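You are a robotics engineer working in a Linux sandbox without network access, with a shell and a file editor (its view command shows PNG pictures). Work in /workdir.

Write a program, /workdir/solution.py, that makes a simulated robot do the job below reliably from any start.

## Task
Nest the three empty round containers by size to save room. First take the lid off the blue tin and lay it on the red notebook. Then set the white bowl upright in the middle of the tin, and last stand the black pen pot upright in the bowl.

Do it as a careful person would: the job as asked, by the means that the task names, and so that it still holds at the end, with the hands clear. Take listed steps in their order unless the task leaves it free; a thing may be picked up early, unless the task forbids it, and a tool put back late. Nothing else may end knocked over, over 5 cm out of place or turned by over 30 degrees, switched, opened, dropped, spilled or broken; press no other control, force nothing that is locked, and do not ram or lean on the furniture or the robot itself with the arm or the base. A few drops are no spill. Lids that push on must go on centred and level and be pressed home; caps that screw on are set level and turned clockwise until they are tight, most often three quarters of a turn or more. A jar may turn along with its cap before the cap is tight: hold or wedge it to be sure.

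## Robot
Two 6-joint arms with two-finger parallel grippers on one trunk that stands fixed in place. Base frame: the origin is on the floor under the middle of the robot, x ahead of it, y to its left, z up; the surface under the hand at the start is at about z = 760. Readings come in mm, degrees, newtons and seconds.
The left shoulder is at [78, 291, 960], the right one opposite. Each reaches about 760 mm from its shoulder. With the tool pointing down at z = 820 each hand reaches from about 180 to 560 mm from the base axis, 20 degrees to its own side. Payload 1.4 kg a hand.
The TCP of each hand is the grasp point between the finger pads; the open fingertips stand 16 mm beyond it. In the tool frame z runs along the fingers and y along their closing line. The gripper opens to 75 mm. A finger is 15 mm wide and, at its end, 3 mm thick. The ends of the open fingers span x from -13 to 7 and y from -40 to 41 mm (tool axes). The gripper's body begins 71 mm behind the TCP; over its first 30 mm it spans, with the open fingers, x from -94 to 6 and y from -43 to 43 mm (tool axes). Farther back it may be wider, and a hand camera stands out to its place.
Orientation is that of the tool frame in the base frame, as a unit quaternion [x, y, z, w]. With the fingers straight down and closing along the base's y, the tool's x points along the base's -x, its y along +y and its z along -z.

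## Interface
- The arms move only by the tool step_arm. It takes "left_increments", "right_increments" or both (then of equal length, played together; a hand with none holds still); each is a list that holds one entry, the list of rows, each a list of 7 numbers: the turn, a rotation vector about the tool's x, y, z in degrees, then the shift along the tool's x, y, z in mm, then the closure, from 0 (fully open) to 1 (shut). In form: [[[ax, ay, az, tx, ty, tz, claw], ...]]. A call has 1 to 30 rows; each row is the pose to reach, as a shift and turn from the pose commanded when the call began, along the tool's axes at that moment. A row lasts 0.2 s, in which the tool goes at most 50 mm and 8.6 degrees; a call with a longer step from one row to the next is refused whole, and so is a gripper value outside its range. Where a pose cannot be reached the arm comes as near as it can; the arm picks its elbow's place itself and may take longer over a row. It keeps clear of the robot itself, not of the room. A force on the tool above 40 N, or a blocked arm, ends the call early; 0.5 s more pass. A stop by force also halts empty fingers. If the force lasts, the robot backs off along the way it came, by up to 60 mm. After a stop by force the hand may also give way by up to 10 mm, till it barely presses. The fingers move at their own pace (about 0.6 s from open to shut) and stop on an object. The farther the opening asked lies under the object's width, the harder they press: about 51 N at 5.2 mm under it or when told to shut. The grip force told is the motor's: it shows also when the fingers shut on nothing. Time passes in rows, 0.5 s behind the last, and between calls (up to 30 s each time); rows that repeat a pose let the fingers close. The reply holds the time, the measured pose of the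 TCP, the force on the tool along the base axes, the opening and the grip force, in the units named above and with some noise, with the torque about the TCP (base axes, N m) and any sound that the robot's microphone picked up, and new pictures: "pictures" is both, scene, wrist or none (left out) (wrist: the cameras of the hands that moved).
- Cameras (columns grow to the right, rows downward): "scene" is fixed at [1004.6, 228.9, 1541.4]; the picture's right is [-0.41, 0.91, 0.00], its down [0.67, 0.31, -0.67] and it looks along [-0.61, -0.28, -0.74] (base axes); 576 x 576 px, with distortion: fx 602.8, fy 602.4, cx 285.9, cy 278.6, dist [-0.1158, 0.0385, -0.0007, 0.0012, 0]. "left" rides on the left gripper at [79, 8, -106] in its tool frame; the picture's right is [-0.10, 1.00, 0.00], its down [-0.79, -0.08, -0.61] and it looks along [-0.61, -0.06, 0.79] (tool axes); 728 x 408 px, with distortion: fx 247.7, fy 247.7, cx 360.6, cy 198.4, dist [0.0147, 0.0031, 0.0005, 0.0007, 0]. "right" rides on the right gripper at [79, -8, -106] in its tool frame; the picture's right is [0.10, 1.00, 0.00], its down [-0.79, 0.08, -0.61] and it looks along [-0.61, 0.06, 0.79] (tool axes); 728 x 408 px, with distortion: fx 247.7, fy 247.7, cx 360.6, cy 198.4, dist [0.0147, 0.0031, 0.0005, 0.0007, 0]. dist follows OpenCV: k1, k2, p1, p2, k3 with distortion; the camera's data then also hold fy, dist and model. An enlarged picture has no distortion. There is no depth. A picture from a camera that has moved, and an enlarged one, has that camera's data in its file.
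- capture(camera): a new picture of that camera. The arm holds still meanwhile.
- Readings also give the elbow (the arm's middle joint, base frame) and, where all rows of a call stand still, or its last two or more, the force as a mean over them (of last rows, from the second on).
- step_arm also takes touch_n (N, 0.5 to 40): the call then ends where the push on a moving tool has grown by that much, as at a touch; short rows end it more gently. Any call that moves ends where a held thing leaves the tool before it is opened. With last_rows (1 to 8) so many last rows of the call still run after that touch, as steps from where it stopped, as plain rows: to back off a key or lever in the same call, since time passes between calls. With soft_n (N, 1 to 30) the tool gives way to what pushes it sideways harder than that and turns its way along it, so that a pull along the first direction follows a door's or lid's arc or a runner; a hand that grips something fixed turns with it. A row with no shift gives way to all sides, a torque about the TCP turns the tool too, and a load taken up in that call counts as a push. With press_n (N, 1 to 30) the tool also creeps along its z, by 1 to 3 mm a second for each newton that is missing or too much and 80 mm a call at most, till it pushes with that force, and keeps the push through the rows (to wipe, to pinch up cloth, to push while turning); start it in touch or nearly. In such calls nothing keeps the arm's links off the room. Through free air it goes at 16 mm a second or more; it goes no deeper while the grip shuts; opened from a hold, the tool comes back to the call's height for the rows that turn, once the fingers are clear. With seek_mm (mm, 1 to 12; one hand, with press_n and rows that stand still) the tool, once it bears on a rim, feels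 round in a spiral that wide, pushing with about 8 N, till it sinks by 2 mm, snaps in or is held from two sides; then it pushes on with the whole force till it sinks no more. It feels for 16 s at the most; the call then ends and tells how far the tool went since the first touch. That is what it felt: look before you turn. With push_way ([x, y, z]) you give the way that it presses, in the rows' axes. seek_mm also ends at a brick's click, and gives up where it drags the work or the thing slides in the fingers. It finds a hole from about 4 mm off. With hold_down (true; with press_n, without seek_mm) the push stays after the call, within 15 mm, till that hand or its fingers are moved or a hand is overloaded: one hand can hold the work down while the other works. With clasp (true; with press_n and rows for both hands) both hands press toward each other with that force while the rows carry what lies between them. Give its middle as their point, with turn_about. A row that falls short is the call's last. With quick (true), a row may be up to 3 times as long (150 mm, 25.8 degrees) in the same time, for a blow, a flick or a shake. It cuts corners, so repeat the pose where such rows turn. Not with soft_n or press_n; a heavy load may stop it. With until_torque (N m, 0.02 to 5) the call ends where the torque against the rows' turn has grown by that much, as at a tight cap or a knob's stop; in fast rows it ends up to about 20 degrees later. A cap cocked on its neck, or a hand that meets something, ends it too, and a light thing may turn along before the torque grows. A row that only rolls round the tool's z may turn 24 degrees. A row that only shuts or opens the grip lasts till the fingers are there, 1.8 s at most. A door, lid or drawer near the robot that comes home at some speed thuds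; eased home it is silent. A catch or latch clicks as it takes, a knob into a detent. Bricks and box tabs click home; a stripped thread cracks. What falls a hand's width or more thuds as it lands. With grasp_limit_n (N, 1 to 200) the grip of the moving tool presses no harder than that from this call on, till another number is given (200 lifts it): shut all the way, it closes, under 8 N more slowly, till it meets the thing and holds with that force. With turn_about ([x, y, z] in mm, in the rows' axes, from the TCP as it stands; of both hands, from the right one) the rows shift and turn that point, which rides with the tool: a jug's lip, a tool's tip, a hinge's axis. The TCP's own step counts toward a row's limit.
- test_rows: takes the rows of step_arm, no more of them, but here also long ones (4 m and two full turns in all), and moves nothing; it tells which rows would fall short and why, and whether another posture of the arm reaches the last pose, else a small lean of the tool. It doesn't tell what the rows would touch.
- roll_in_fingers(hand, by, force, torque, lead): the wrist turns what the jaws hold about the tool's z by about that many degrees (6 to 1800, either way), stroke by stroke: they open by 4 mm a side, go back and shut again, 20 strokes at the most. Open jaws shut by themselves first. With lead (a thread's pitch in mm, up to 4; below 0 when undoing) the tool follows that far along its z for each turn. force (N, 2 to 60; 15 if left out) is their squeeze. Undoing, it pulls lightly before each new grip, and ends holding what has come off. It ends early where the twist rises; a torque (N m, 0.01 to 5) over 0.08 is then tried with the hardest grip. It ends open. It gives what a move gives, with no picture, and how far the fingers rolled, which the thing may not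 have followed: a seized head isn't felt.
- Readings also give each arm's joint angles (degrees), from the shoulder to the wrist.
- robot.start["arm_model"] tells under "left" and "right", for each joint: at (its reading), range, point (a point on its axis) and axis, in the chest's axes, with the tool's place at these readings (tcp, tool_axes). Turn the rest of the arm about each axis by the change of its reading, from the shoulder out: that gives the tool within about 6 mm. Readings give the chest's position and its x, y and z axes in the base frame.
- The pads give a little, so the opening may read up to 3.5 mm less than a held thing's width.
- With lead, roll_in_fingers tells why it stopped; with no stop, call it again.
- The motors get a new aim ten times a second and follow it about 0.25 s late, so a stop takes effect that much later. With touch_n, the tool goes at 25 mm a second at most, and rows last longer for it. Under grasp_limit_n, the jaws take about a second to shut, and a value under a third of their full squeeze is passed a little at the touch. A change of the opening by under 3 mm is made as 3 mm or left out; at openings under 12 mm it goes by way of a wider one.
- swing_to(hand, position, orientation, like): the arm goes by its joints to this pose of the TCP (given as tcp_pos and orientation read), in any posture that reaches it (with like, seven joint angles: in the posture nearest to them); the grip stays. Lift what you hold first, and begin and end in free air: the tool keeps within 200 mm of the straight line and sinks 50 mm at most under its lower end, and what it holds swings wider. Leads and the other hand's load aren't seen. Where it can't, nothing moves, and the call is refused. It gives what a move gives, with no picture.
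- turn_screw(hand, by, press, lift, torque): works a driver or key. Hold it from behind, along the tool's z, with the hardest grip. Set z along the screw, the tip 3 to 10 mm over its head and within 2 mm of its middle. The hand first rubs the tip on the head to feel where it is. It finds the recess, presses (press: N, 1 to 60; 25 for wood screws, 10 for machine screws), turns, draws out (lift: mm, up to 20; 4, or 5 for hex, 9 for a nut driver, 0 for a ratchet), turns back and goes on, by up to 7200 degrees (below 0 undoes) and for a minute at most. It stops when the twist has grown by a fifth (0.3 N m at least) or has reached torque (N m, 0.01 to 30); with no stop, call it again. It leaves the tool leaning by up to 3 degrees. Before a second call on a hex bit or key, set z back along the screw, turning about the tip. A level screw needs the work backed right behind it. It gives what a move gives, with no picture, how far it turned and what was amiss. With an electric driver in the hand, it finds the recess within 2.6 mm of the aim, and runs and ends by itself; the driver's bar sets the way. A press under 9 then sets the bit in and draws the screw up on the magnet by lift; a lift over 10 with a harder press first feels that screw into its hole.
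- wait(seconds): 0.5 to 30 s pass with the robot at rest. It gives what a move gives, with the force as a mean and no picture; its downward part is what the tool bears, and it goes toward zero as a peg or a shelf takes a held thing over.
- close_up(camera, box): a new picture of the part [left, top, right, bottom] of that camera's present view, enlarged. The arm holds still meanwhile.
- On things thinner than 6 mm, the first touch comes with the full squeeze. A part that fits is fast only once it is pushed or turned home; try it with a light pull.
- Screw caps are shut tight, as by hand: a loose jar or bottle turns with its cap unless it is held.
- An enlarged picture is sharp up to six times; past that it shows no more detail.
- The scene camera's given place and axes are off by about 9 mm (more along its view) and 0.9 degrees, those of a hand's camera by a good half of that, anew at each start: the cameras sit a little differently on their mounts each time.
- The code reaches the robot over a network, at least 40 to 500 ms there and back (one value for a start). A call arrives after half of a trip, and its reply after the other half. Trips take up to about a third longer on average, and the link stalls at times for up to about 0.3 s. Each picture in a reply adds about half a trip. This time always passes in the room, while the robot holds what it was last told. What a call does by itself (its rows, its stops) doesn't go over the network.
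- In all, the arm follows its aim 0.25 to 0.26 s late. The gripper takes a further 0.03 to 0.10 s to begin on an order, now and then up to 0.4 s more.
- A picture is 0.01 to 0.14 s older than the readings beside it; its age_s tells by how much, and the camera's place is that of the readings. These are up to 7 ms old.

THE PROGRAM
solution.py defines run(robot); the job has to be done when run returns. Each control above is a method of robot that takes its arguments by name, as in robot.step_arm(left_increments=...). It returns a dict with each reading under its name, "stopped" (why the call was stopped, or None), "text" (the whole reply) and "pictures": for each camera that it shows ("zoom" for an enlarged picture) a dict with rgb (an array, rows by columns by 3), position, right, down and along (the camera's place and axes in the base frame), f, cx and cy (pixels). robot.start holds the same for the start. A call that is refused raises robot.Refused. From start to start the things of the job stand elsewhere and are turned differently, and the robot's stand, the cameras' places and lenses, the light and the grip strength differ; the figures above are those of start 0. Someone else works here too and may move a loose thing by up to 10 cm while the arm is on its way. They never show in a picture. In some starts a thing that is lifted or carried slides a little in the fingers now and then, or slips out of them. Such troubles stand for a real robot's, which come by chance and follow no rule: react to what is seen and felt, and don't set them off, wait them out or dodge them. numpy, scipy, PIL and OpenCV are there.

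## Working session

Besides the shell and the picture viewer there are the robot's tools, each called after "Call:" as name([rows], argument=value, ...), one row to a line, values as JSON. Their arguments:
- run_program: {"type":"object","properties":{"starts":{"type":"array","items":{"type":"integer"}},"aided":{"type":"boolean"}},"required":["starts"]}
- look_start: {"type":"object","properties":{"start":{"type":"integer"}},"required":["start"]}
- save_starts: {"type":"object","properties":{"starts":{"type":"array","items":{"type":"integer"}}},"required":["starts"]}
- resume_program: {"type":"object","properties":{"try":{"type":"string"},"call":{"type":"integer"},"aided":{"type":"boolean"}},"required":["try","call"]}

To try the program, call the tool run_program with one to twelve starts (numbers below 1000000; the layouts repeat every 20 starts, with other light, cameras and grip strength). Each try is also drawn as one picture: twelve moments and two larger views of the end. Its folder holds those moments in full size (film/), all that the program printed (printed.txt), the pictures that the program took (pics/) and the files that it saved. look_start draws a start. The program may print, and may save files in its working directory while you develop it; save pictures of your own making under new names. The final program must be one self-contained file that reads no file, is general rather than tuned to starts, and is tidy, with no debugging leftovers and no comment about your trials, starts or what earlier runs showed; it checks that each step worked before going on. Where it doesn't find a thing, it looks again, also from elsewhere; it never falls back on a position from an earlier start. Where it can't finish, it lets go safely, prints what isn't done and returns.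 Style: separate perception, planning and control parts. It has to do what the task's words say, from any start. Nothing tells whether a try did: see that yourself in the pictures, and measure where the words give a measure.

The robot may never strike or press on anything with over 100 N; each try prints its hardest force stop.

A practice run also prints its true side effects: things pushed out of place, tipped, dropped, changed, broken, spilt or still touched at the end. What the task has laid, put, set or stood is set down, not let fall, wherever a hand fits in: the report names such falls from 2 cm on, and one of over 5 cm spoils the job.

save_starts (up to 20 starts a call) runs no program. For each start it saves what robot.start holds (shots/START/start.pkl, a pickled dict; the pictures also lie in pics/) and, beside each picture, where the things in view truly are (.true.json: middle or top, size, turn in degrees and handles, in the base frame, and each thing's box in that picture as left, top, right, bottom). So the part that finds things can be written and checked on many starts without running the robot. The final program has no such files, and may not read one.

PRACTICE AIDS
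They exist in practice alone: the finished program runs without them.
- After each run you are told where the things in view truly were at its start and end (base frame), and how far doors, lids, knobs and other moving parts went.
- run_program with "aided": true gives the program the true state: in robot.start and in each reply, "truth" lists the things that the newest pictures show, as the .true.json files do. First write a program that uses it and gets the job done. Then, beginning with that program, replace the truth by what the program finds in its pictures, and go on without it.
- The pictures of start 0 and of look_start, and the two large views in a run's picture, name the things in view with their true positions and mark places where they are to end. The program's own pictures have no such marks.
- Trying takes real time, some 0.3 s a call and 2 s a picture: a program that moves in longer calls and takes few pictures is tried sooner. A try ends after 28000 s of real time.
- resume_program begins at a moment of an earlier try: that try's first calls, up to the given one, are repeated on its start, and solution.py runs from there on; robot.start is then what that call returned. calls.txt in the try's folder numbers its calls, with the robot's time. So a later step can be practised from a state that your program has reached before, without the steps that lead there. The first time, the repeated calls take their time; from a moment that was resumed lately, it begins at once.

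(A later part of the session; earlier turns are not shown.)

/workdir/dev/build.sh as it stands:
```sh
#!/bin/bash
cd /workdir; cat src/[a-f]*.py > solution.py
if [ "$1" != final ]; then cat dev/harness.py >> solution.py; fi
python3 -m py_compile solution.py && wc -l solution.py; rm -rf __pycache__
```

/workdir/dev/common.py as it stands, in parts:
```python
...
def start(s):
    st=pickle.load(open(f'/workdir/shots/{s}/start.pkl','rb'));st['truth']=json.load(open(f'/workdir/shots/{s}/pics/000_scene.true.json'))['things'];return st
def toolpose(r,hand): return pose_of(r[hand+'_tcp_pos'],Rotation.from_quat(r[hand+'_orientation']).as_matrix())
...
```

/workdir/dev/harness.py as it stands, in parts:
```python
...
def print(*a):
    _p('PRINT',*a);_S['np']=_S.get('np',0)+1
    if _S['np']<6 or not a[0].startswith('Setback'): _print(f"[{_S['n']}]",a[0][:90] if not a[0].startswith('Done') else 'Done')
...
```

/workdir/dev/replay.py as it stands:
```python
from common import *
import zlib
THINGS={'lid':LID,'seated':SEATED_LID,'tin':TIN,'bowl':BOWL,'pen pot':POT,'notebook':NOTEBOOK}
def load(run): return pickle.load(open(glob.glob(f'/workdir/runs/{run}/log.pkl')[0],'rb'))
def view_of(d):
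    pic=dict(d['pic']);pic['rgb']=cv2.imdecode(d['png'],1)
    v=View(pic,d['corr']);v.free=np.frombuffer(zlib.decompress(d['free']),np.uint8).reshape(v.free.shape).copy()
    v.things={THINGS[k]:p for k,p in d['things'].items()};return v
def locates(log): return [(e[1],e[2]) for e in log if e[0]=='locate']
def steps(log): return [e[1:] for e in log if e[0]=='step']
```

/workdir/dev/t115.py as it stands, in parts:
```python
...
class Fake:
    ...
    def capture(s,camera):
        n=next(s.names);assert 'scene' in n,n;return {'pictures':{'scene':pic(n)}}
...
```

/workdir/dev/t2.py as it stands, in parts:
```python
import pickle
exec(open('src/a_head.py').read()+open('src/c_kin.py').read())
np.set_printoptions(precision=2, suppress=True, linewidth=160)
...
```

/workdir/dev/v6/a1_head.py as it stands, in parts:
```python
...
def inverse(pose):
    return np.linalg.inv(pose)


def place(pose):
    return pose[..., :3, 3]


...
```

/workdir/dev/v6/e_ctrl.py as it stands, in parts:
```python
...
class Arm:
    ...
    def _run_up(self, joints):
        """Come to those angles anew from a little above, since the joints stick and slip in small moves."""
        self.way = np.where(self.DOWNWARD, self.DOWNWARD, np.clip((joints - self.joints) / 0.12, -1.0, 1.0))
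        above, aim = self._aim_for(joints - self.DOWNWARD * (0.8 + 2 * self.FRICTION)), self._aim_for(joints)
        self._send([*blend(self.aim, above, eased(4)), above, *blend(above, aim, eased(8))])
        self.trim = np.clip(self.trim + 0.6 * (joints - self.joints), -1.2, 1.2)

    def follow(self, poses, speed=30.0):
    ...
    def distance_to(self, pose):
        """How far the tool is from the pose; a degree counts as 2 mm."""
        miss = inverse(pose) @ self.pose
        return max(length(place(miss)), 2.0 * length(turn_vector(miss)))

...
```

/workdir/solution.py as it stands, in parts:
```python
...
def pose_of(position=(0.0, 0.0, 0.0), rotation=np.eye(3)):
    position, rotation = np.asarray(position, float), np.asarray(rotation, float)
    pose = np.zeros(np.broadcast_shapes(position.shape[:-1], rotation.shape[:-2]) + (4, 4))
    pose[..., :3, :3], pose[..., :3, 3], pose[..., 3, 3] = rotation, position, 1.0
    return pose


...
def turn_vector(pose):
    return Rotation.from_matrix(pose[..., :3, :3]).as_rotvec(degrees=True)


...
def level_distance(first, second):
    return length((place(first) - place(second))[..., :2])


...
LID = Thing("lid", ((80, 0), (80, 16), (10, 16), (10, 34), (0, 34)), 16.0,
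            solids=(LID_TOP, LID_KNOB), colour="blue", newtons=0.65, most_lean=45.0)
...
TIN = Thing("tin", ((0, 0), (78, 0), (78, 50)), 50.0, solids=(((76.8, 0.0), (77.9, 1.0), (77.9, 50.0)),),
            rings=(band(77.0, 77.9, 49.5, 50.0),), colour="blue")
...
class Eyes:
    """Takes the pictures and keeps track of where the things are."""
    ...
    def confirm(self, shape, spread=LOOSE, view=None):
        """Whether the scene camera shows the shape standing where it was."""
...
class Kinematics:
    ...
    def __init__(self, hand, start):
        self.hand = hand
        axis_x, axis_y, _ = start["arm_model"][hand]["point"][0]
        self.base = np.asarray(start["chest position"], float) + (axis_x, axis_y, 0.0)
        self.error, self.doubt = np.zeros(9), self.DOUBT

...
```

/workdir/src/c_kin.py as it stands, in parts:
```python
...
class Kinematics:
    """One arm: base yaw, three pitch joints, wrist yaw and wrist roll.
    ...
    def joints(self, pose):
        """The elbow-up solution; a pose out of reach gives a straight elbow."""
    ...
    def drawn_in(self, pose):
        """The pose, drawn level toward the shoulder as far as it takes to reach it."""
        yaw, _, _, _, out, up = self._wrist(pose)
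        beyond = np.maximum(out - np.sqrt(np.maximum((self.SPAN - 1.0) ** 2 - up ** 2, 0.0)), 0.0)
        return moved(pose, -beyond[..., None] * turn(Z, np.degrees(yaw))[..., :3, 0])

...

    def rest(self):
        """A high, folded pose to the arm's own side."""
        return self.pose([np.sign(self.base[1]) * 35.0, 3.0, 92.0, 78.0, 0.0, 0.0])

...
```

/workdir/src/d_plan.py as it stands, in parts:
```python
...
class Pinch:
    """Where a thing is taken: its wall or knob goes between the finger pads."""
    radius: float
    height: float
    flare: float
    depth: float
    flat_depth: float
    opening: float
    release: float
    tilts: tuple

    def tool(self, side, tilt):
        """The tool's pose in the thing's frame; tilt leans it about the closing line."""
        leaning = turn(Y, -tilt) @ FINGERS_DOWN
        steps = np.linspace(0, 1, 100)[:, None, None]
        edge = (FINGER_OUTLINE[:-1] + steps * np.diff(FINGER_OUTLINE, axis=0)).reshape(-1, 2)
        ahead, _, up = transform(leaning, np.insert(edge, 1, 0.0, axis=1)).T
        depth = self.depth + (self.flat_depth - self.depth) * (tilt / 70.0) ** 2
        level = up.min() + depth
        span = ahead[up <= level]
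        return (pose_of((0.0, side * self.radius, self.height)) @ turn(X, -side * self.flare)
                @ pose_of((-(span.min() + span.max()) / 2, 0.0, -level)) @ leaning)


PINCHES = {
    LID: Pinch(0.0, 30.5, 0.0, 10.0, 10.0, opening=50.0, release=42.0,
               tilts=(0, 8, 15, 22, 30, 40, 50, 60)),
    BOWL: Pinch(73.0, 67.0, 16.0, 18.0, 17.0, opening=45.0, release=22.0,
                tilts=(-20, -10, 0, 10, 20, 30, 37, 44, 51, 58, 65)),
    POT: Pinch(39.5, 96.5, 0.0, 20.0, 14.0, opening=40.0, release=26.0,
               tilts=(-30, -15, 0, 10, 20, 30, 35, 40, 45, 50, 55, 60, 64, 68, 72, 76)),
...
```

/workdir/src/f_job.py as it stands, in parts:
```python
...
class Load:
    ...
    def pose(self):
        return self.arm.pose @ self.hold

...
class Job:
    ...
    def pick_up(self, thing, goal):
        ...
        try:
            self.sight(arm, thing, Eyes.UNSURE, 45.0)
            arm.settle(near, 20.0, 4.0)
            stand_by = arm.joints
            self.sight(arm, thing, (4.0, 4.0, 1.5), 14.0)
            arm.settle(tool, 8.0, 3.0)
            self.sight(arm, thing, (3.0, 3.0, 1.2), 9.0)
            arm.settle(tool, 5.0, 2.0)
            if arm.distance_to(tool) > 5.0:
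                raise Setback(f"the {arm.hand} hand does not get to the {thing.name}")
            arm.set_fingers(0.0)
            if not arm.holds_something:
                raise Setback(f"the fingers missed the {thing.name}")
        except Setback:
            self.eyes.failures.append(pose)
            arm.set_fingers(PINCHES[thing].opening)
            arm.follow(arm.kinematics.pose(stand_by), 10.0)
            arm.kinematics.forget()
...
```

Call:
resume_program(try="019_start118", call=70, aided=true)

```text
start 118: the program ran to its end; ended at 109 s after 0 calls; force stops 0; side effects: none; picture: runs/020_start118/film.png
truly, at the start (base frame, mm): notions tin middle [476.0, -108.0, 785.0], turned -135.0 degrees; notebook middle [297.0, -355.0, 766.0], turned 92.0 degrees; button bowl middle [670.0, 43.0, 794.0], turned -144.0 degrees; pen pot middle [769.0, -188.0, 809.0], turned -1.0 degrees; button bowl top [670.0, 43.0, 768.0], turned -144.0 degrees; lid middle [476.0, -108.0, 813.0], turned -135.0 degrees
truly, at the end (base frame, mm): notions tin middle [476.0, -108.0, 785.0], turned -135.0 degrees; notebook middle [297.0, -355.0, 766.0], turned 92.0 degrees; button bowl middle [754.0, 31.0, 794.0], turned -144.0 degrees; pen pot middle [769.0, -188.0, 809.0], turned -1.0 degrees; button bowl top [754.0, 31.0, 768.0], turned -144.0 degrees; lid middle [304.0, -350.0, 790.0], turned 164.0 degrees; clear ruler middle [322.0, -667.0, 762.0], turned 121.0 degrees; pattern paper middle [393.0, -717.0, 760.0], its own corners [[226.0, -439.0, 762.0], [199.0, -973.0, 761.0], [557.0, -994.0, 768.0], [582.0, -460.0, 764.0]], 100% lying open
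Traceback (most recent call last):
  File "solution.py", line 1616, in run
    try: _run(_Robot(robot))
         ~~~~^^^^^^^^^^^^^^^
  File "solution.py", line 1541, in run
    Job(robot).run()
    ~~~^^^^^^^
  File "solution.py", line 1327, in __init__
    self.planner = Planner(robot.start)
                   ~~~~~~~^^^^^^^^^^^^^
  File "solution.py", line 1057, in __init__
    self.eye = np.asarray(start["pictures"]["scene"]["position"], float)
                          ~~~~~~~~~~~~~~~~~^^^^^^^^^
KeyError: 'scene'

calls 0 clock 109.3 real 127
```

```bash
cd /workdir; cat > dev/resume.py <<'EOF'

_run2=run
def run(robot):
    for c in ('scene','left','right'):
        r=robot.capture(camera=c);robot.start.setdefault('pictures',{})[c]=r['pictures'][c]
        if c=='scene': T={o['name']:o for o in r['truth']}
    if 'arm_model' not in robot.start:
        robot.start['arm_model']=pickle.loads(_AM)
    i0=Eyes.__init__
    def init(s,*a):
        i0(s,*a)
        for t,n in ((LID,'lid'),(TIN,'notions tin')): s.poses[t]=pose_of(T[n]['centre'][:2]+[T[n]['foot_top_z'][0]])
    Eyes.__init__=init
    l0=Eyes._level
    def lev(s,shapes):
        l0(s,[x for x in shapes if x is not LID]);s.poses[LID]=s.correction@s.poses[LID];s.confirm(LID,Eyes.UNSURE)
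    Eyes._level=lev
    _run2(robot)
EOF
python3 - <<'EOF'
import pickle
st=pickle.load(open('/workdir/shots/18/start.pkl','rb'))
open('/workdir/dev/resume.py','a').write('_AM='+repr(pickle.dumps(st['arm_model']))+'\n')
EOF
dev/build.sh; cat dev/resume.py >> solution.py
```

```text
1619 solution.py
```

Call:
resume_program(try="019_start118", call=70, aided=true)

```text
start 118: the program ran to its end; ended at 394 s after 141 calls; force stops 0; side effects: none; picture: runs/021_start118/film.png
truly, at the start (base frame, mm): notions tin middle [476.0, -108.0, 785.0], turned -135.0 degrees; notebook middle [297.0, -355.0, 766.0], turned 92.0 degrees; button bowl middle [670.0, 43.0, 794.0], turned -144.0 degrees; pen pot middle [769.0, -188.0, 809.0], turned -1.0 degrees; button bowl top [670.0, 43.0, 768.0], turned -144.0 degrees; lid middle [476.0, -108.0, 813.0], turned -135.0 degrees
truly, at the end (base frame, mm): notions tin middle [476.0, -109.0, 785.0], turned -135.0 degrees; notebook middle [297.0, -355.0, 766.0], turned 92.0 degrees; button bowl middle [476.0, -109.0, 801.0], turned -146.0 degrees; pen pot middle [476.0, -109.0, 830.0], turned 11.0 degrees; button bowl top [476.0, -109.0, 775.0], turned -146.0 degrees; lid middle [304.0, -350.0, 790.0], turned 164.0 degrees; clear ruler middle [322.0, -667.0, 762.0], turned 121.0 degrees; pattern paper middle [393.0, -717.0, 760.0], its own corners [[226.0, -439.0, 762.0], [199.0, -973.0, 761.0], [557.0, -994.0, 768.0], [582.0, -460.0, 764.0]], 100% lying open
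[43] Setback: the left hand does not get to the bowl.
[138] Done
calls 138 clock 390.9 real 443
```

```bash
cd /workdir; grep -v "locate scene" runs/021_start118/trace.txt | cut -c1-260 | head -90
```

```text
[0 109s]   fingers 1.00 [ 2.5  1.5 -1.7]
[0 109s]   fingers 1.00 [-6.5  0.1  7. ]
[0 109s] look_around
[11 109s]   search lid missing ['tin', 'bowl', 'pen pot', 'notebook']
[14 109s]   search tin missing ['bowl', 'pen pot', 'notebook']
[17 109s]   search bowl missing ['pen pot', 'notebook']
[20 109s]   search pen pot missing ['notebook']
[20 109s]   search notebook missing []
[22 109s]   search notebook missing []
[22 109s]   survey []lid [ 316. -344.  773.] 0.0; tin [ 488.2 -103.   760. ] 0.0; bowl [765.8  35.1 760. ] 0.0; pen pot [ 779.7 -184.9  760. ] 0.0; notebook [ 312. -344.  773.] 0.0;
[22 109s] pick_up bowl
[22 109s]   grasps [('left', 10.3, 66), ('left', 10.4, 66)]
[25 136s]   locate left bowl OK [756.   32.5 738.8] lean 3.3 d [ -5.9  -2.3 -21.3] dt 3.3 seen 0.54 sup 0.91 sc 1.90 0.2s T [754.  31. 794.] foot 760.0 tilt 0
[25 136s]   learn left err [-0.1 -0.8 -0.4 -1.8  1.1  0.7 -5.4  1.3  0.4]
[27 144s]   settle [745.1 116.8 862.6] miss [0.4 2.2 3.3] [ 0.1 -0.5 -0.2] slack 8 trim [-0.1  0.5 -0.7  0.6 -0.  -0.1]
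[28 144s]   locate left bowl OK [767.7  32.9 762.8] lean 1.0 d [ 3.2 -2.3  2.8] dt 1.0 seen 0.37 sup 0.87 sc 1.63 0.2s T [754.  31. 794.] foot 760.0 tilt 0
[28 144s]   learn left err [ -0.1  -0.4  -0.2  -2.8   1.4   0.7 -10.4   3.1  -0.4]
[34 166s]   settle [744.3 107.3 807.4] miss [ -6.6   1.8 -15.8] [-0.9  1.1  0.8] slack -0 trim [-0.2  0.8 -1.2  1.2 -0.3 -0.3]
[35 166s]   locate left bowl OK [773.   33.1 759. ] lean 0.5 d [ 6.9 -2.4 -1. ] dt 0.5 seen 0.73 sup 0.61 sc 1.18 0.3s T [753.  31. 794.] foot 760.0 tilt 0
[35 166s]   learn left err [ -0.   -0.6  -0.2  -2.3   1.1   0.5 -16.4   5.8  -0.1]
[41 185s]   settle [741.6 107.2 821. ] miss [-9.2  1.7 -2.2] [-0.   0.3  0.1] slack -8 trim [-0.2  0.9 -1.2  1.2 -0.3 -0.3]
[42 186s]   set_fingers (45.0,) width 45.1
[43 190s] PRINT Setback: the left hand does not get to the bowl.
[43 190s] look_around
[50 200s]   search notebook missing []
[50 200s]   survey []lid [ 316. -344.  773.] 0.0; tin [ 488.2 -103.1  760. ] 0.0; bowl [764.   39.4 760. ] 0.0; pen pot [ 779.7 -184.8  760. ] 0.0; notebook [ 312. -344.  773.] 0.0;
[50 200s] pick_up bowl
[50 200s]   grasps [('left', 9.6, 66), ('left', 9.7, 66)]
[53 211s]   locate left bowl OK [747.1  37.5 733.1] lean 5.0 d [-11.   -2.3 -27.2] dt 5.0 seen 0.50 sup 1.00 sc 2.33 0.2s T [752.  35. 794.] foot 760.0 tilt 0
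[53 211s]   learn left err [ 0.  -0.7 -0.4 -2.7  0.9  1.1 -6.2  2.7  0.1]
[57 225s]   settle [698.6 -11.  856.9] miss [-0.2 -0.1 -2.5] [ 0.2  0.2 -0.2] slack 9 trim [-0.3  0.5 -0.9  0.5 -0.2 -0.2]
[58 225s]   locate left bowl OK [764.2  38.5 763.4] lean 0.9 d [ 1.3 -0.9  3.4] dt 0.9 seen 0.31 sup 1.00 sc 2.27 0.2s T [752.  35. 794.] foot 760.0 tilt 0
[58 225s]   learn left err [ 0.  -0.3 -0.2 -3.6  1.   1.4 -9.   3.7 -0.7]
[59 229s]   settle [708.   -7.  824.2] miss [-1.3  0.4  1.1] [-0.   0.6 -0.3] slack 2 trim [-0.3  0.5 -0.9  0.5 -0.2 -0.2]
[60 229s]   locate left bowl OK [768.8  40.3 759.1] lean 1.2 d [ 5.9  1.8 -0.9] dt 1.2 seen 0.36 sup 0.87 sc 1.91 0.2s T [752.  35. 794.] foot 760.0 tilt 0
[60 229s]   learn left err [ -0.2  -0.3  -0.2  -3.8   1.3   2.2 -14.9   3.5  -0.9]
[62 236s]   settle [705.1  -5.7 822.2] miss [-4.2  1.7 -1. ] [-0.   0.6 -0.2] slack -8 trim [-0.3  0.2 -1.1  0.7 -0.4 -0.3]
[63 238s]   set_fingers (0.0,) width 4.2
[69 256s]   settle [702.8  -0.9 828.5] miss [ -6.4   2.6 -19.2] [ 0.9  1.6 -0.8] slack -0 trim [-0.2  0.8 -1.2  1.2 -0.2 -0.1]
[70 256s]   locate left bowl OK [756.3  40.2 764.8] lean 2.0 d [-0.2  0.4  0.3] dt 2.6 seen 0.38 sup 0.87 sc 1.96 0.2s T [737.  44. 798.] foot 759.0 tilt 3
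[71 256s]   learn left err [  0.1  -0.3  -0.4  -3.8   0.1   2.1 -22.6  10.3  -1.5]
[71 256s] set_down tin
[75 271s]   locate left bowl OK [ 485.8 -102.4  830.4] lean 1.7 d [-0.1 -0.3  0.3] dt 0.2 seen 0.38 sup 0.80 sc 1.51 0.2s T [ 488. -111.  861.] foot 825.0 tilt 1
[76 271s]   learn left err [  0.4   0.3  -0.6  -4.9   0.6   2.5 -14.6   7.3  -2.7]
[76 271s]   locate left tin FAIL [ 473.1 -100.9  763. ] lean 0.8 d [0.1 0.  0.7] dt 0.1 seen 0.06 sup 0.92 sc 1.34 0.2s T [ 476. -108.  785.] foot 760.0 tilt 0
[80 284s]   settle [ 423.4 -131.   887.6] miss [-0.7  0.1 -1.9] [-0.   0.4 -0.1] slack 71 trim [-0.1 -0.3 -0.4  0.1 -0.3 -0. ]
[81 286s]   settle [ 423.5 -132.   852.1] miss [-0.7 -0.7 -1.1] [ 0.3  0.2 -0.1] slack 65 trim [-0.1 -0.3 -0.4  0.1 -0.3 -0. ]
[82 286s]   locate left bowl OK [ 487.3 -106.1  791.9] lean 0.8 d [-0.3 -1.5  1.3] dt 1.1 seen 0.35 sup 0.81 sc 1.49 0.2s T [ 475. -110.  824.] foot 790.0 tilt 0
[83 286s]   learn left err [  0.4   0.4  -0.5  -4.6   0.6   2.4 -14.4   7.6  -2.4]
[83 286s]   locate left tin FAIL [ 488.3 -103.8  759.4] lean 0.5 d [-0.3  0.7 -2.4] dt 0.1 seen 0.09 sup 0.94 sc 1.60 0.2s T [ 476. -108.  785.] foot 760.0 tilt 0
[83 286s]   settle [ 422.9 -131.1  850.6] miss [-1.3 -1.4 -0.1] [-0.1 -0.4  0. ] slack 66 trim [-0.1 -0.3 -0.4  0.1 -0.3 -0. ]
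[84 289s]   settle [ 423.1 -128.9  834.2] miss [-1.1  0.8 -1.4] [ 0.3  0.4 -0.1] slack 64 trim [-0.1 -0.3 -0.4  0.1 -0.3 -0. ]
[85 289s]   locate left bowl OK [ 485.8 -102.4  773. ] lean 0.7 d [ 0.1 -0.3 -0.3] dt 0.2 seen 0.28 sup 0.90 sc 1.70 0.2s T [ 474. -108.  808.] foot 772.0 tilt 1
[86 289s]   learn left err [  0.4   0.4  -0.4  -4.6   0.5   2.3 -14.5   7.6  -2.2]
[86 289s]   locate left tin FAIL [ 488.5 -104.8  757.3] lean 0.3 d [ 0.5 -1.4 -2.9] dt 0.3 seen 0.16 sup 0.86 sc 1.55 0.2s T [ 476. -108.  785.] foot 760.0 tilt 0
[86 289s]   settle [ 422.6 -128.8  834.1] miss [-1.3  0.4  0.5] [ 0.4  0.6 -0.3] slack 63 trim [-0.1 -0.3 -0.4  0.1 -0.3 -0. ]
[88 293s]   locate left bowl OK [ 487.  -103.4  765.6] lean 0.2 d [ 0.1 -0.2 -0.2] dt 0.2 seen 0.25 sup 0.89 sc 1.70 0.1s T [ 475. -109.  801.] foot 767.0 tilt 0
[89 293s]   learn left err [  0.3   0.4  -0.4  -4.7   0.5   2.3 -14.7   7.7  -2.1]
[90 296s]   unload [ 423.  -128.9  825.9]
[91 298s]   set_fingers (22.0,) width 22.3
[92 300s] look_around
[99 310s]   search notebook missing []
[99 310s]   survey []lid [ 316. -344.  773.] 0.0; tin [ 487.9 -103.5  760. ] 0.0; bowl [ 487.3 -103.6  767. ] 0.0; pen pot [ 779.7 -185.   760. ] 0.0; notebook [ 312. -344.  773.] 0.0;
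[99 310s] pick_up pen pot
[99 310s]   grasps [('right', 7.7, 72), ('right', 7.8, 72), ('right', 7.8, 68)]
[102 320s]   locate right pen pot OK [ 779.1 -182.2  779.8] lean 3.6 d [-5.7 -0.2 19.6] dt 3.6 seen 0.78 sup 0.85 sc 0.71 0.3s T [ 769. -188.  809.] foot 760.0 tilt 0
[102 320s]   learn right err [ 0.   0.8  0.1  1.6 -0.2 -1.1 12.1  2.4 -0.2]
[104 327s]   settle [ 775.2 -222.5  893.9] miss [-1.1  1.8  2.2] [-0.2 -0.1  0.3] slack 22 trim [-0.1  0.3 -0.4  0.1 -0.  -0.2]
[105 327s]   locate right pen pot OK [ 777.9 -191.5  761. ] lean 0.7 d [-2.1 -5.5  1. ] dt 0.7 seen 0.30 sup 0.81 sc 1.14 0.3s T [ 769. -188.  809.] foot 760.0 tilt 0
[105 327s]   learn right err [ 0.2  0.9  0.1  1.7  0.4 -0.6 14.6  4.1 -0.3]
[108 337s]   settle [ 780.1 -224.2  856.1] miss [0.  0.7 1.6] [ 0.  -0.1  0.2] slack 23 trim [-0.2  0.6 -0.6  0.2 -0.1 -0.4]
[109 337s]   locate right pen pot OK [ 779.4 -185.1  760.2] lean 0.3 d [-0.9 -0.1  0.2] dt 0.3 seen 0.59 sup 0.80 sc 0.91 0.3s T [ 769. -188.  809.] foot 760.0 tilt 0
[109 337s]   learn right err [ 0.1  0.9  0.1  2.   0.5 -0.6 15.9  4.2 -0.1]
[109 337s]   settle [ 781.  -224.   855.8] miss [0.9 0.8 1.4] [0.  0.1 0.1] slack 24 trim [-0.2  0.6 -0.6  0.2 -0.1 -0.4]
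[110 339s]   set_fingers (0.0,) width 6.0
[111 341s]   settle [ 780.7 -223.1  875.8] miss [-1.1  1.  -5.9] [0.1 0.3 0.2] slack 22 trim [0. 0. 0. 0. 0. 0.]
[112 341s]   locate right pen pot OK [ 793.  -185.1  780.5] lean 2.2 d [11.2 -3.   1.2] dt 2.3 seen 0.62 sup 0.79 sc 0.93 0.3s T [ 781. -191.  827.] foot 776.0 tilt 2
[113 341s]   learn right err [ 0.2  0.8  0.   2.4  0.  -1.  17.2  4.9  0.3]
[113 341s] set_down bowl
[117 356s]   locate right pen pot OK [ 486.7 -100.4  871.9] lean 0.8 d [0.4 0.2 0.4] dt 0.2 seen 0.64 sup 0.75 sc 1.16 0.3s T [ 476. -109.  917.] foot 867.0 tilt 1
[118 356s]   learn right err [ 0.5  0.6  0.3  2.4 -1.4 -0.7 18.   4.1 -1.1]
[118 356s]   locate right bowl FAIL [ 490.2 -102.3  776. ] lean 0.2 d [ 4.1 -1.6  7.4] dt 0.0 seen 0.00 sup 0.00 sc 0.00 0.1s T [ 475. -109.  801.] foot 767.0 tilt 0
[118 356s]   settle [ 491.7 -141.3  966. ] miss [ 0.  -0.5 -0.4] [-0.2 -0.4  0.5] slack 37 trim [0. 0. 0. 0. 0. 0.]
[120 365s]   settle [ 489.9 -141.6  902.5] miss [-1.8 -0.8  0.4] [0.  0.1 0.3] slack 30 trim [ 0.   0.3 -0.2 -0.1 -0.  -0.2]
[121 365s]   locate right pen pot OK [ 485.3 -103.6  806.5] lean 0.5 d [-0.   0.  -0.1] dt 0.3 seen 0.57 sup 0.82 sc 1.32 0.3s T [ 474. -109.  854.] foot 804.0 tilt 1
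[122 365s]   learn right err [ 0.5  0.6  0.1  2.3 -1.3 -0.8 17.7  4.2 -2.1]
[122 365s]   locate right bowl OK [ 484.9 -106.3  768.1] lean 0.6 d [-2.2 -1.4  1.1] dt 0.7 seen 0.28 sup 0.85 sc 1.81 0.1s T [ 475. -109.  801.] foot 767.0 tilt 0
[122 365s]   learn right err [ 0.5  0.6  0.1  2.3 -1.3 -0.8 17.7  4.2 -2.1]
[122 365s]   settle [ 490.6 -140.8  902.7] miss [-1.1  0.  -0.4] [-0.2 -0.2  0.5] slack 30 trim [ 0.   0.3 -0.2 -0.1 -0.  -0.2]
[123 369s]   settle [ 491.4 -139.6  886. ] miss [-0.3  1.2  0.7] [-0.3 -0.   0.2] slack 29 trim [ 0.   0.3 -0.2 -0.1 -0.  -0.2]
```

```bash
cd /workdir/dev; cat > t118.py <<'EOF'
from replay import *
log=load('021_start118');st=start(18)
K=Kinematics('left',st);aim=None
for n,kw,rep in steps(log):
    if 'left_increments' not in kw: continue
    rd=toolpose(rep,'left')
    if aim is None: aim=None
    r=np.array(kw['left_increments'][0][-1]);step=pose_of(r[3:6],Rotation.from_rotvec(r[:3],degrees=True).as_matrix())
    if 'A' not in globals(): A=None
    globals().setdefault('S',[]).append((n,step,rd,rep))
# anchor: aim at the first call = reading of the resume start (unknown) -> solve from well-behaved later calls
cum=[np.eye(4)]
for n,step,rd,rep in S: cum.append(cum[-1]@step)
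i=[k for k,s in enumerate(S) if s[0]>=43][1]
A0=S[i][2]@inverse(cum[i+1])
for k,(n,step,rd,rep) in enumerate(S):
    if 22<n<76:
        a=A0@cum[k+1];print(n,place(a),place(rd)-place(a),'qa',K.joints(a),'q',K.joints(rd),'F',np.array(rep['left_force']),rep['left_joint angles'][3])
EOF
python3 t118.py
```

```text
23 [554.4 365.1 934.6] [-6.2  1.7  8. ] qa [  4.9  30.1  80.5  36.4  12.5 -18.3] q [  5.3  28.8  80.5  38.   12.1 -17.7] F [-4.1  0.6 -0.3] 80.5
24 [680.  102.6 871.3] [-5.7  3.4  8.5] qa [-21.4  54.3  68.    1.6  23.  -33.5] q [-21.2  52.2  69.4   2.9  22.5 -33.2] F [-4.4  2.8  0.8] 69.5
26 [747.7 119.5 831.7] [-4.4 -2.1 12.2] qa [-18.5  75.5  38.7   5.2  23.9 -29.3] q [-18.7  72.6  41.7   5.3  23.5 -29.6] F [-3.4  0.9  1.1] 41.6
27 [745.5 114.1 827.5] [-1.5  0.9 16.6] qa [-18.9  75.5  39.5   4.6  23.3 -29.9] q [-18.8  72.4  42.4   4.   23.2 -29.7] F [-11.9   4.5   2.6] 42.4
29 [754.  104.  796.5] [-4.   2.6  4.4] qa [-19.6  91.3  13.8  15.3  24.1 -30.3] q [-19.4  84.1  27.1   9.6  23.8 -30. ] F [ 6.4 -2.5 -0.7] 27.0
30 [753.  102.8 792.1] [-2.6  1.7 10.9] qa [-19.6  90.   17.2  13.4  23.5 -30.3] q [-19.5  83.4  28.4   8.4  23.6 -30.1] F [-7.   2.6  0.3] 28.6
31 [751.9 102.6 790. ] [-2.7  1.1  8.7] qa [-19.6  91.8  13.8  15.5  23.5 -30. ] q [-19.6  85.1  25.2  10.9  23.4 -30.1] F [-1.  -0.8  0.6] 25.5
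32 [753.8 103.5 795.5] [-4.5  0.9  6.7] qa [-19.6  89.2  18.3  12.8  23.8 -30.3] q [-19.6  83.6  27.9   9.3  23.7 -30.2] F [-5.4  1.6  2.2] 28.1
33 [754.6 101.4 797.8] [-4.8  3.1  3.9] qa [-19.6  90.4  15.5  14.   23.4 -29.9] q [-19.5  82.9  29.9   7.3  23.3 -29.9] F [-12.8   4.3   2.6] 29.8
34 [751.2 102.  788.5] [-5.   1.7  3.6] qa [-19.8  91.9  13.8  15.5  24.  -30.5] q [-19.7  84.1  28.7   8.8  23.8 -30.1] F [-11.4   3.3   2.1] 28.1
36 [753.2 102.5 792.8] [-0.7 -0.7 10.8] qa [-19.7  91.6  13.8  15.1  24.2 -30. ] q [-19.8  84.5  26.6   8.3  24.  -30.1] F [11.7 -3.2 -2.4] 26.5
37 [752.7 103.7 788.4] [-3.3 -1.3  8. ] qa [-19.6  92.   13.8  15.   23.6 -29.8] q [-19.8  84.3  28.2   7.9  23.7 -29.8] F [-10.1   2.7   2.7] 28.2
38 [753.2 105.  789.4] [-3.9  0.3 10.4] qa [-19.5  92.   13.8  15.   24.2 -30.4] q [-19.6  83.   30.1   7.1  24.  -30.1] F [-14.6   4.4   2.6] 29.9
39 [750.7 100.6 783.7] [-1.7  1.1 13.1] qa [-19.8  92.4  13.8  15.   23.6 -29.7] q [-19.8  84.5  27.3   8.8  23.5 -30. ] F [-0.8 -0.5  1.7] 28.1
40 [752.4 105.5 786.5] [-1.6 -0.7 11.6] qa [-19.6  92.2  13.8  15.   24.3 -29.9] q [-19.6  84.7  26.9   8.6  24.1 -29.8] F [ 1.9 -0.4  0. ] 27.2
41 [752.3 100.  790.2] [-1.8  1.2 14.5] qa [-19.8  91.9  13.8  15.   23.6 -30.3] q [-19.8  83.8  27.5   8.7  23.8 -30. ] F [ 1.6 -1.9  0.8] 27.1
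42 [752.3 100.  790.2] [-1.9  1.2 14.3] qa [-19.8  91.9  13.8  15.   23.6 -30.3] q [-19.8  83.7  27.8   8.5  23.8 -29.9] F [ 1.9 -0.7  1.1] 27.1
43 [747.4 116.1 837.3] [-6.4 -0.5 -9.1] qa [-18.6  74.5  39.7   4.7  23.  -29.6] q [-18.9  73.8  42.2   4.3  23.2 -29.8] F [ 0.   0.2 -0.9] 42.3
44 [604.9 378.9 920.8] [0. 0. 0.] qa [  5.8  41.9  65.3  37.9  12.4 -16.5] q [  5.8  41.9  65.3  37.9  12.4 -16.5] F [ 6.3 -0.1  0.3] 65.2
45 [ 278.7  449.2 1013.3] [0.7 3.1 7. ] qa [34.7  2.5 93.6 77.5 -0.5 -0.8] q [34.9  3.2 91.3 79.1 -0.1 -0.5] F [2.3 0.5 0.9] 91.4
51 [557.3 327.3 933.1] [-4.1  2.5  9.4] qa [ 5.1 30.4 80.2 36.8 -9.8 15.6] q [ 5.3 29.2 79.7 38.5 -9.7 15.5] F [0.9 1.5 1.5] 79.7
52 [655.2  38.3 865.9] [-6.1  4.1  7.7] qa [-21.   54.3  68.7   0.9 -18.3  30.6] q [-20.8  52.1  70.4   2.1 -18.4  30.4] F [-3.8  2.1  0.1] 70.4
54 [694.5 -15.1 822.7] [-3.7  4.  10.2] qa [-22.9  76.2  38.    6.4 -21.4  25.6] q [-22.9  73.1  41.7   6.3 -21.   26.1] F [-6.6  3.1  1.1] 41.6
55 [694.5 -12.4 818.7] [-3.   0.6 14.8] qa [-22.7  76.2  38.8   5.8 -21.4  25.7] q [-22.8  72.9  42.5   5.  -21.4  25.8] F [-1.   0.3  1.5] 42.4
56 [695.9 -12.3 819.7] [-3.3  0.6 14.7] qa [-22.9  76.2  38.8   5.6 -20.8  26.2] q [-22.8  73.   42.2   4.9 -21.1  26.1] F [-2.6  1.5  1.1] 42.3
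57 [695.5 -13.8 821.3] [-1.8  0.8 14.7] qa [-22.8  76.1  38.8   5.4 -21.3  25.7] q [-22.8  73.3  41.5   5.  -21.3  25.9] F [-5.3  2.   2.4] 41.5
59 [709.   -9.2 794.8] [-4.6 -0.7 12.7] qa [-21.9  86.8  23.   10.5 -22.1  26. ] q [-22.2  81.7  30.4   8.4 -21.6  25.8] F [ 2.3 -1.   1. ] 30.2
61 [710.7  -6.2 791.1] [-2.1 -1.2  7.7] qa [-21.5  91.6  13.8  15.3 -22.6  25. ] q [-21.7  84.7  26.7   8.7 -22.6  25.5] F [10.6 -4.9 -3.1] 26.8
62 [710.4  -7.5 795.7] [-3.   0.3 10.2] qa [-21.7  91.1  13.8  15.8 -22.   24.9] q [-21.8  83.8  26.5  10.4 -22.1  25.2] F [-3.1  2.2  1.3] 26.5
63 [710.4  -7.5 795.7] [ 1.3  2.5 10.5] qa [-21.7  91.1  13.8  15.8 -22.   24.9] q [-21.7  85.   24.2  10.8 -21.4  25.3] F [ 9.  -3.9  0.2] 24.3
64 [730.   -5.7 865.4] [-23.5   6.2 -52.8] qa [-21.4  82.9  20.   10.6 -20.6  26.4] q [-21.5  81.   29.8  10.8 -21.1  25.7] F [ 1.2 -0.2 -5.3] 29.9
65 [728.4  -8.1 854.7] [-21.    6.8 -31.8] qa [-21.5  84.3  19.3  10.3 -21.1  26.4] q [-21.5  80.1  29.9  10.9 -21.3  25.4] F [-2.   0.9 -1.2] 29.6
66 [727.7  -9.  853.3] [-20.6   6.5 -31.8] qa [-21.6  86.3  15.3  12.7 -21.2  26.4] q [-21.6  80.6  29.1  11.3 -21.2  25.2] F [-8.3  2.  -2.2] 29.0
67 [727.3  -7.1 848.3] [-20.4   5.2 -29. ] qa [-21.5  87.4  13.8  13.8 -21.3  26.9] q [-21.6  81.4  27.7  12.4 -21.4  25.4] F [-1.1 -0.3 -2.8] 27.8
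68 [727.1  -8.3 849.7] [-22.1   7.2 -32.8] qa [-21.6  86.9  14.6  13.3 -20.8  26.3] q [-21.6  80.5  29.7  11.6 -21.2  25.3] F [-11.1   4.5  -1.9] 30.0
69 [725.8  -8.8 845.3] [-20.9   6.5 -32.8] qa [-21.6  87.6  13.8  13.8 -21.4  26.4] q [-21.6  81.9  27.8  12.4 -21.4  25.2] F [-4.1  0.5 -2.5] 27.6
72 [690.8 -24.9 871.7] [-22.4  13.  -50.7] qa [-24.1  68.1  46.7   1.1 -20.   26.2] q [-23.9  68.5  51.5   3.8 -19.7  25.4] F [-8.1  4.8 -5.7] 51.5
73 [598.6 -70.9 902.5] [-19.2   9.7 -40.6] qa [-31.9  49.4  74.8  -7.8 -16.8  25.5] q [-31.9  50.7  76.2  -3.2 -17.2  24.3] F [ 6.3 -3.1 -5.2] 76.1
74 [ 452.7 -146.3  910.7] [-18.1  12.9 -35.8] qa [-48.   35.8  96.9 -16.8  -8.4  23. ] q [-48.2  36.7  98.1 -11.5  -9.   21.7] F [ 3.2 -2.6 -4.5] 98.1
```

```bash
cd /workdir; python3 - <<'EOF'
def rep(path, old, new):
    s = open(path).read()
    assert s.count(old) == 1, (path, old)
    open(path, 'w').write(s.replace(old, new))
rep('src/c_kin.py',
'''    def rest(self):
''',
'''    def damped(self, joints, change):
        """A change of the joints less the part that hardly moves the tool, as when the elbow is nearly straight."""
        steps = inverse(self.pose(joints)) @ self.pose(joints + np.eye(6))
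        motion = np.c_[place(steps), 2.0 * turn_vector(steps)]
        return np.linalg.solve(motion @ motion.T + np.eye(6), motion @ motion.T @ change)

    def rest(self):
''')
rep('src/e_ctrl.py',
'''        self.trim = np.clip(self.trim + 0.6 * (joints - self.joints), -1.2, 1.2)
''',
'''        self.trim = np.clip(self.trim + 0.65 * self.nominal.damped(joints, joints - self.joints), -1.2, 1.2)
''')
rep('src/d_plan.py',
'''    """Where a thing is taken: its wall or knob goes between the finger pads."""
''',
'''    """Where a thing is taken: its wall or knob goes between the finger pads, which may fall short by play."""
''')
rep('src/d_plan.py','''    release: float
''','''    release: float
    play: float
''')
rep('src/d_plan.py','release=42.0,','release=42.0, play=3.0,')
rep('src/d_plan.py','release=22.0,','release=22.0, play=10.0,')
rep('src/d_plan.py','release=26.0,','release=26.0, play=6.0,')
rep('src/f_job.py',
'''            if arm.distance_to(tool) > 5.0:
''',
'''            nearest = arm.kinematics.drawn_in(tool)
            if arm.distance_to(nearest) > 5.0 or level_distance(nearest, tool) > PINCHES[thing].play:
''')
EOF
dev/build.sh; cat dev/resume.py >> solution.py; cd dev; python3 - <<'EOF'
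from common import *
K=Kinematics('left',start(18))
for q in ([-19,84,27,9,23,-30],[-19,72,42,5,23,-30],[-30,40,80,30,10,10],[20,0,120,40,0,0]):
    q=np.array(q,float);print(np.round(np.linalg.eigvals(np.array([K.damped(q,e) for e in np.eye(6)])).real,2).tolist())
EOF
```

```text
1627 solution.py
[0.05, 0.7, 0.77, 0.88, 0.99, 1.0]
[0.16, 0.7, 0.78, 0.89, 0.99, 1.0]
[0.32, 0.7, 0.83, 0.95, 0.99, 0.99]
[0.63, 0.53, 0.85, 0.94, 0.98, 0.99]
```

Call:
resume_program(try="019_start118", call=70, aided=true)

```text
start 118: the program ran to its end; ended at 324 s after 115 calls; force stops 0; side effects: none; picture: runs/022_start118/film.png
truly, at the start (base frame, mm): notions tin middle [476.0, -108.0, 785.0], turned -135.0 degrees; notebook middle [297.0, -355.0, 766.0], turned 92.0 degrees; button bowl middle [670.0, 43.0, 794.0], turned -144.0 degrees; pen pot middle [769.0, -188.0, 809.0], turned -1.0 degrees; button bowl top [670.0, 43.0, 768.0], turned -144.0 degrees; lid middle [476.0, -108.0, 813.0], turned -135.0 degrees
truly, at the end (base frame, mm): notions tin middle [476.0, -108.0, 785.0], turned -135.0 degrees; notebook middle [297.0, -355.0, 766.0], turned 92.0 degrees; button bowl middle [480.0, -104.0, 801.0], turned 168.0 degrees; pen pot middle [480.0, -104.0, 830.0], turned 13.0 degrees; button bowl top [480.0, -104.0, 775.0], turned 168.0 degrees; lid middle [304.0, -350.0, 790.0], turned 164.0 degrees; clear ruler middle [322.0, -667.0, 762.0], turned 121.0 degrees; pattern paper middle [393.0, -717.0, 760.0], its own corners [[226.0, -439.0, 762.0], [199.0, -973.0, 761.0], [557.0, -994.0, 768.0], [582.0, -460.0, 764.0]], 100% lying open
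[112] Done
calls 112 clock 321.4 real 345
```

```bash
cd /workdir; sed -n '/pick_up bowl/,/pick_up pen/p' runs/022_start118/trace.txt | cut -c1-230 | head -60
```

```text
[22 109s] pick_up bowl
[22 109s]   grasps [('left', 10.3, 66), ('left', 10.4, 66)]
[25 135s]   locate left bowl OK [755.8  32.7 738.8] lean 3.4 d [ -6.   -1.8 -21.3] dt 3.4 seen 0.54 sup 0.95 sc 1.93 0.2s T [754.  31. 794.] foot 760.0 tilt 0
[25 135s]   learn left err [-0.1 -0.7 -0.4 -1.8  1.1  0.7 -5.4  1.1  0.3]
[28 146s]   settle [744.2 115.4 860.3] miss [-0.5  1.   1. ] [-0.  -0.3  0.2] slack 8 trim [-0.1  0.4 -0.2 -0.  -0.2 -0.1]
[29 146s]   locate left bowl OK [766.6  31.5 763.5] lean 1.1 d [ 2.1 -3.   3.5] dt 1.1 seen 0.38 sup 0.87 sc 1.75 0.2s T [754.  31. 794.] foot 760.0 tilt 0
[29 146s]   learn left err [-0.1 -0.3 -0.2 -3.   1.6  1.  -9.7  2.6 -0.6]
[34 164s]   settle [750.5 104.5 822.7] miss [-0.4 -0.7 -0.4] [ 0.3 -0.1 -0.1] slack 0 trim [-0.2 -0.1 -0.7  0.3 -0.3 -0.1]
[35 164s]   locate left bowl OK [774.9  33.8 760. ] lean 1.3 d [ 7.6 -1.3  0. ] dt 1.3 seen 0.62 sup 0.60 sc 1.28 0.3s T [754.  31. 794.] foot 760.0 tilt 0
[35 164s]   learn left err [ -0.1  -0.7  -0.2  -1.6   1.    0.7 -14.3   4.7   0.2]
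[39 178s]   settle [745.3 108.1 821.5] miss [-5.5  2.8 -1.6] [ 0.1  0.  -0. ] slack -8 trim [-0.3 -0.  -0.9  0.6 -0.3 -0.3]
[40 180s]   set_fingers (0.0,) width 4.2
[42 185s]   settle [745.4 107.4 843.2] miss [-1.3  1.9 -4.7] [-0.2  0.1  0.5] slack 1 trim [-0.  -0.1 -0.2 -0.  -0.1 -0.2]
[43 185s]   locate left bowl OK [762.3  40.6 777.1] lean 1.5 d [-0.8  2.8 -2.4] dt 1.0 seen 0.50 sup 0.77 sc 1.56 0.2s T [747.  37. 811.] foot 775.0 tilt 2
[44 185s]   locate scene bowl OK [759.1  42.4 778.7] lean 1.8 d [-5.4  1.1  1.5] dt 2.0 seen 0.87 sup 0.94 sc 2.25 0.2s T [747.  37. 811.] foot 775.0 tilt 2
[44 185s]   learn left err [ -0.2  -0.7  -0.   -2.4   1.5   1.1 -20.3   5.7  -0.7]
[44 185s] set_down tin
[47 198s]   locate left bowl OK [ 487.3 -100.7  834.4] lean 2.0 d [ 0.1 -1.7 -1.3] dt 0.9 seen 0.49 sup 0.76 sc 1.69 0.2s T [ 488. -105.  869.] foot 833.0 tilt 2
[48 198s]   locate scene bowl OK [500.6 -99.4 836.1] lean 2.3 d [9.3 3.  1.6] dt 3.7 seen 0.78 sup 0.80 sc 1.95 0.2s T [ 488. -105.  869.] foot 833.0 tilt 2
[48 198s]   learn left err [ -0.5  -0.2  -0.9  -3.1   2.9   1.7 -19.9  10.4  -4.2]
[48 198s]   locate scene tin OK [ 489.4 -103.4  764.8] lean 1.2 d [2.2 0.3 4.8] dt 1.2 seen 0.51 sup 0.95 sc 1.93 0.3s T [ 476. -108.  785.] foot 760.0 tilt 0
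[48 198s]   locate left tin FAIL [ 476.6 -112.2  762.1] lean 1.5 d [-1.6 -5.8 -0.4] dt 0.0 seen 0.00 sup 0.00 sc 0.00 0.1s T [ 476. -108.  785.] foot 760.0 tilt 0
[50 204s]   settle [522.3 -38.6 895.6] miss [ 0.6  1.8 -1.7] [-0.3  0.1 -0.2] slack 64 trim [-0.1 -0.2 -0.2 -0.  -0.2 -0.2]
[51 206s]   settle [521.  -39.7 856.2] miss [-0.3  0.6 -0.9] [-0.1  0.5  0. ] slack 56 trim [-0.1 -0.2 -0.2 -0.  -0.2 -0.2]
[52 206s]   locate left bowl OK [ 486.9 -102.8  791.7] lean 0.3 d [-0.3 -0.2  0.7] dt 0.4 seen 0.39 sup 0.93 sc 1.75 0.2s T [ 480. -107.  829.] foot 792.0 tilt 2
[53 206s]   locate scene bowl OK [ 494.1 -102.4  798.6] lean 2.5 d [4.8 2.4 6.9] dt 2.7 seen 0.88 sup 0.89 sc 2.02 0.2s T [ 480. -107.  829.] foot 792.0 tilt 2
[53 206s]   learn left err [ -0.5   0.   -1.   -3.9   2.7   1.9 -20.   12.9  -4.6]
[53 206s]   locate scene tin OK [ 488.8 -103.5  763.4] lean 1.2 d [2.1 0.4 3.4] dt 1.2 seen 0.45 sup 0.98 sc 1.90 0.2s T [ 476. -108.  785.] foot 760.0 tilt 0
[53 206s]   locate left tin FAIL [ 484.6 -104.9  756.2] lean 0.4 d [-0.6 -0.1 -2.3] dt 0.7 seen 0.10 sup 1.00 sc 1.33 0.2s T [ 476. -108.  785.] foot 760.0 tilt 0
[53 206s]   settle [522.8 -38.4 857.8] miss [0.8 1.8 0.4] [ 0.1 -0.7  0.4] slack 58 trim [-0.1 -0.2 -0.2 -0.  -0.2 -0.2]
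[55 213s]   settle [522.  -39.7 838.8] miss [-0.   0.5 -0.4] [ 0.  -0.1  0.4] slack 55 trim [-0.1 -0.2 -0.3  0.  -0.2 -0.3]
[56 213s]   locate left bowl OK [ 487.9 -102.4  774. ] lean 0.3 d [ 0.1  0.5 -0.2] dt 0.2 seen 0.29 sup 1.00 sc 2.04 0.2s T [ 478. -108.  811.] foot 774.0 tilt 1
[57 213s]   locate scene bowl OK [ 492.7 -103.1  779.4] lean 1.8 d [3.5 0.7 5.3] dt 1.6 seen 0.87 sup 0.90 sc 2.07 0.2s T [ 478. -108.  811.] foot 774.0 tilt 1
[57 213s]   learn left err [ -0.5   0.1  -1.1  -4.3   2.6   2.  -20.   13.8  -4.9]
[57 213s]   locate scene tin OK [ 488.7 -103.4  763.1] lean 0.9 d [1.8 0.2 3.1] dt 0.9 seen 0.44 sup 0.86 sc 1.85 0.3s T [ 476. -108.  785.] foot 760.0 tilt 0
[57 213s]   locate left tin OK [ 486.1 -103.4  756.3] lean 0.3 d [-0.   0.1 -2.1] dt 0.3 seen 0.25 sup 0.90 sc 1.47 0.2s T [ 476. -108.  785.] foot 760.0 tilt 0
[57 213s]   learn left err [ -0.5   0.   -1.2  -4.3   2.6   1.9 -19.8  13.9  -4.5]
[57 213s]   settle [523.7 -39.7 841.6] miss [1.6 1.2 0. ] [ 0.2 -0.8  0.1] slack 57 trim [-0.1 -0.2 -0.3  0.  -0.2 -0.3]
[59 216s]   locate left bowl OK [ 489.2 -102.9  767.9] lean 0.3 d [0.1 0.  0. ] dt 0.1 seen 0.27 sup 1.00 sc 2.10 0.2s T [ 478. -108.  802.] foot 766.0 tilt 1
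[60 216s]   locate scene bowl OK [ 492.  -103.2  770.7] lean 1.4 d [2.  0.7 2.8] dt 1.1 seen 0.88 sup 0.88 sc 2.01 0.2s T [ 478. -108.  802.] foot 766.0 tilt 1
[60 216s]   learn left err [ -0.4   0.1  -1.2  -4.6   2.6   1.9 -19.9  14.4  -4.9]
[62 220s]   unload [525.7 -37.1 832.1]
[63 222s]   set_fingers (22.0,) width 22.1
[64 224s] look_around
[67 234s]   locate scene lid OK [ 316.6 -344.1  773.7] lean 0.8 d [0.5 0.3 0.7] dt 0.8 seen 1.00 sup 0.96 sc 1.99 0.2s T [ 304. -350.  790.] foot 773.0 tilt 0
[68 234s]   locate scene tin OK [ 491.  -103.1  768.7] lean 1.4 d [4.6 1.  8.7] dt 1.4 seen 0.52 sup 0.90 sc 1.84 0.3s T [ 476. -108.  785.] foot 760.0 tilt 0
[69 234s]   locate scene bowl OK [ 493.2 -102.7  770.2] lean 1.3 d [-0.1 -2.7  3.4] dt 0.7 seen 1.00 sup 0.96 sc 2.25 0.2s T [ 478. -108.  801.] foot 767.0 tilt 0
[70 234s]   locate scene pen pot OK [ 780.1 -186.1  762.8] lean 0.9 d [0.7 0.5 2.8] dt 0.9 seen 1.00 sup 0.79 sc 0.90 0.3s T [ 769. -188.  809.] foot 760.0 tilt 0
[71 234s]   search notebook missing []
[71 234s]   survey []lid [ 315.9 -344.3  773. ] 0.0; tin [ 487.  -103.5  760. ] 0.0; bowl [ 489.7 -103.1  767. ] 0.0; pen pot [ 779.7 -185.2  760. ] 0.0; notebook [ 312. -344.  773.] 0.0;
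[71 234s] pick_up pen pot
```

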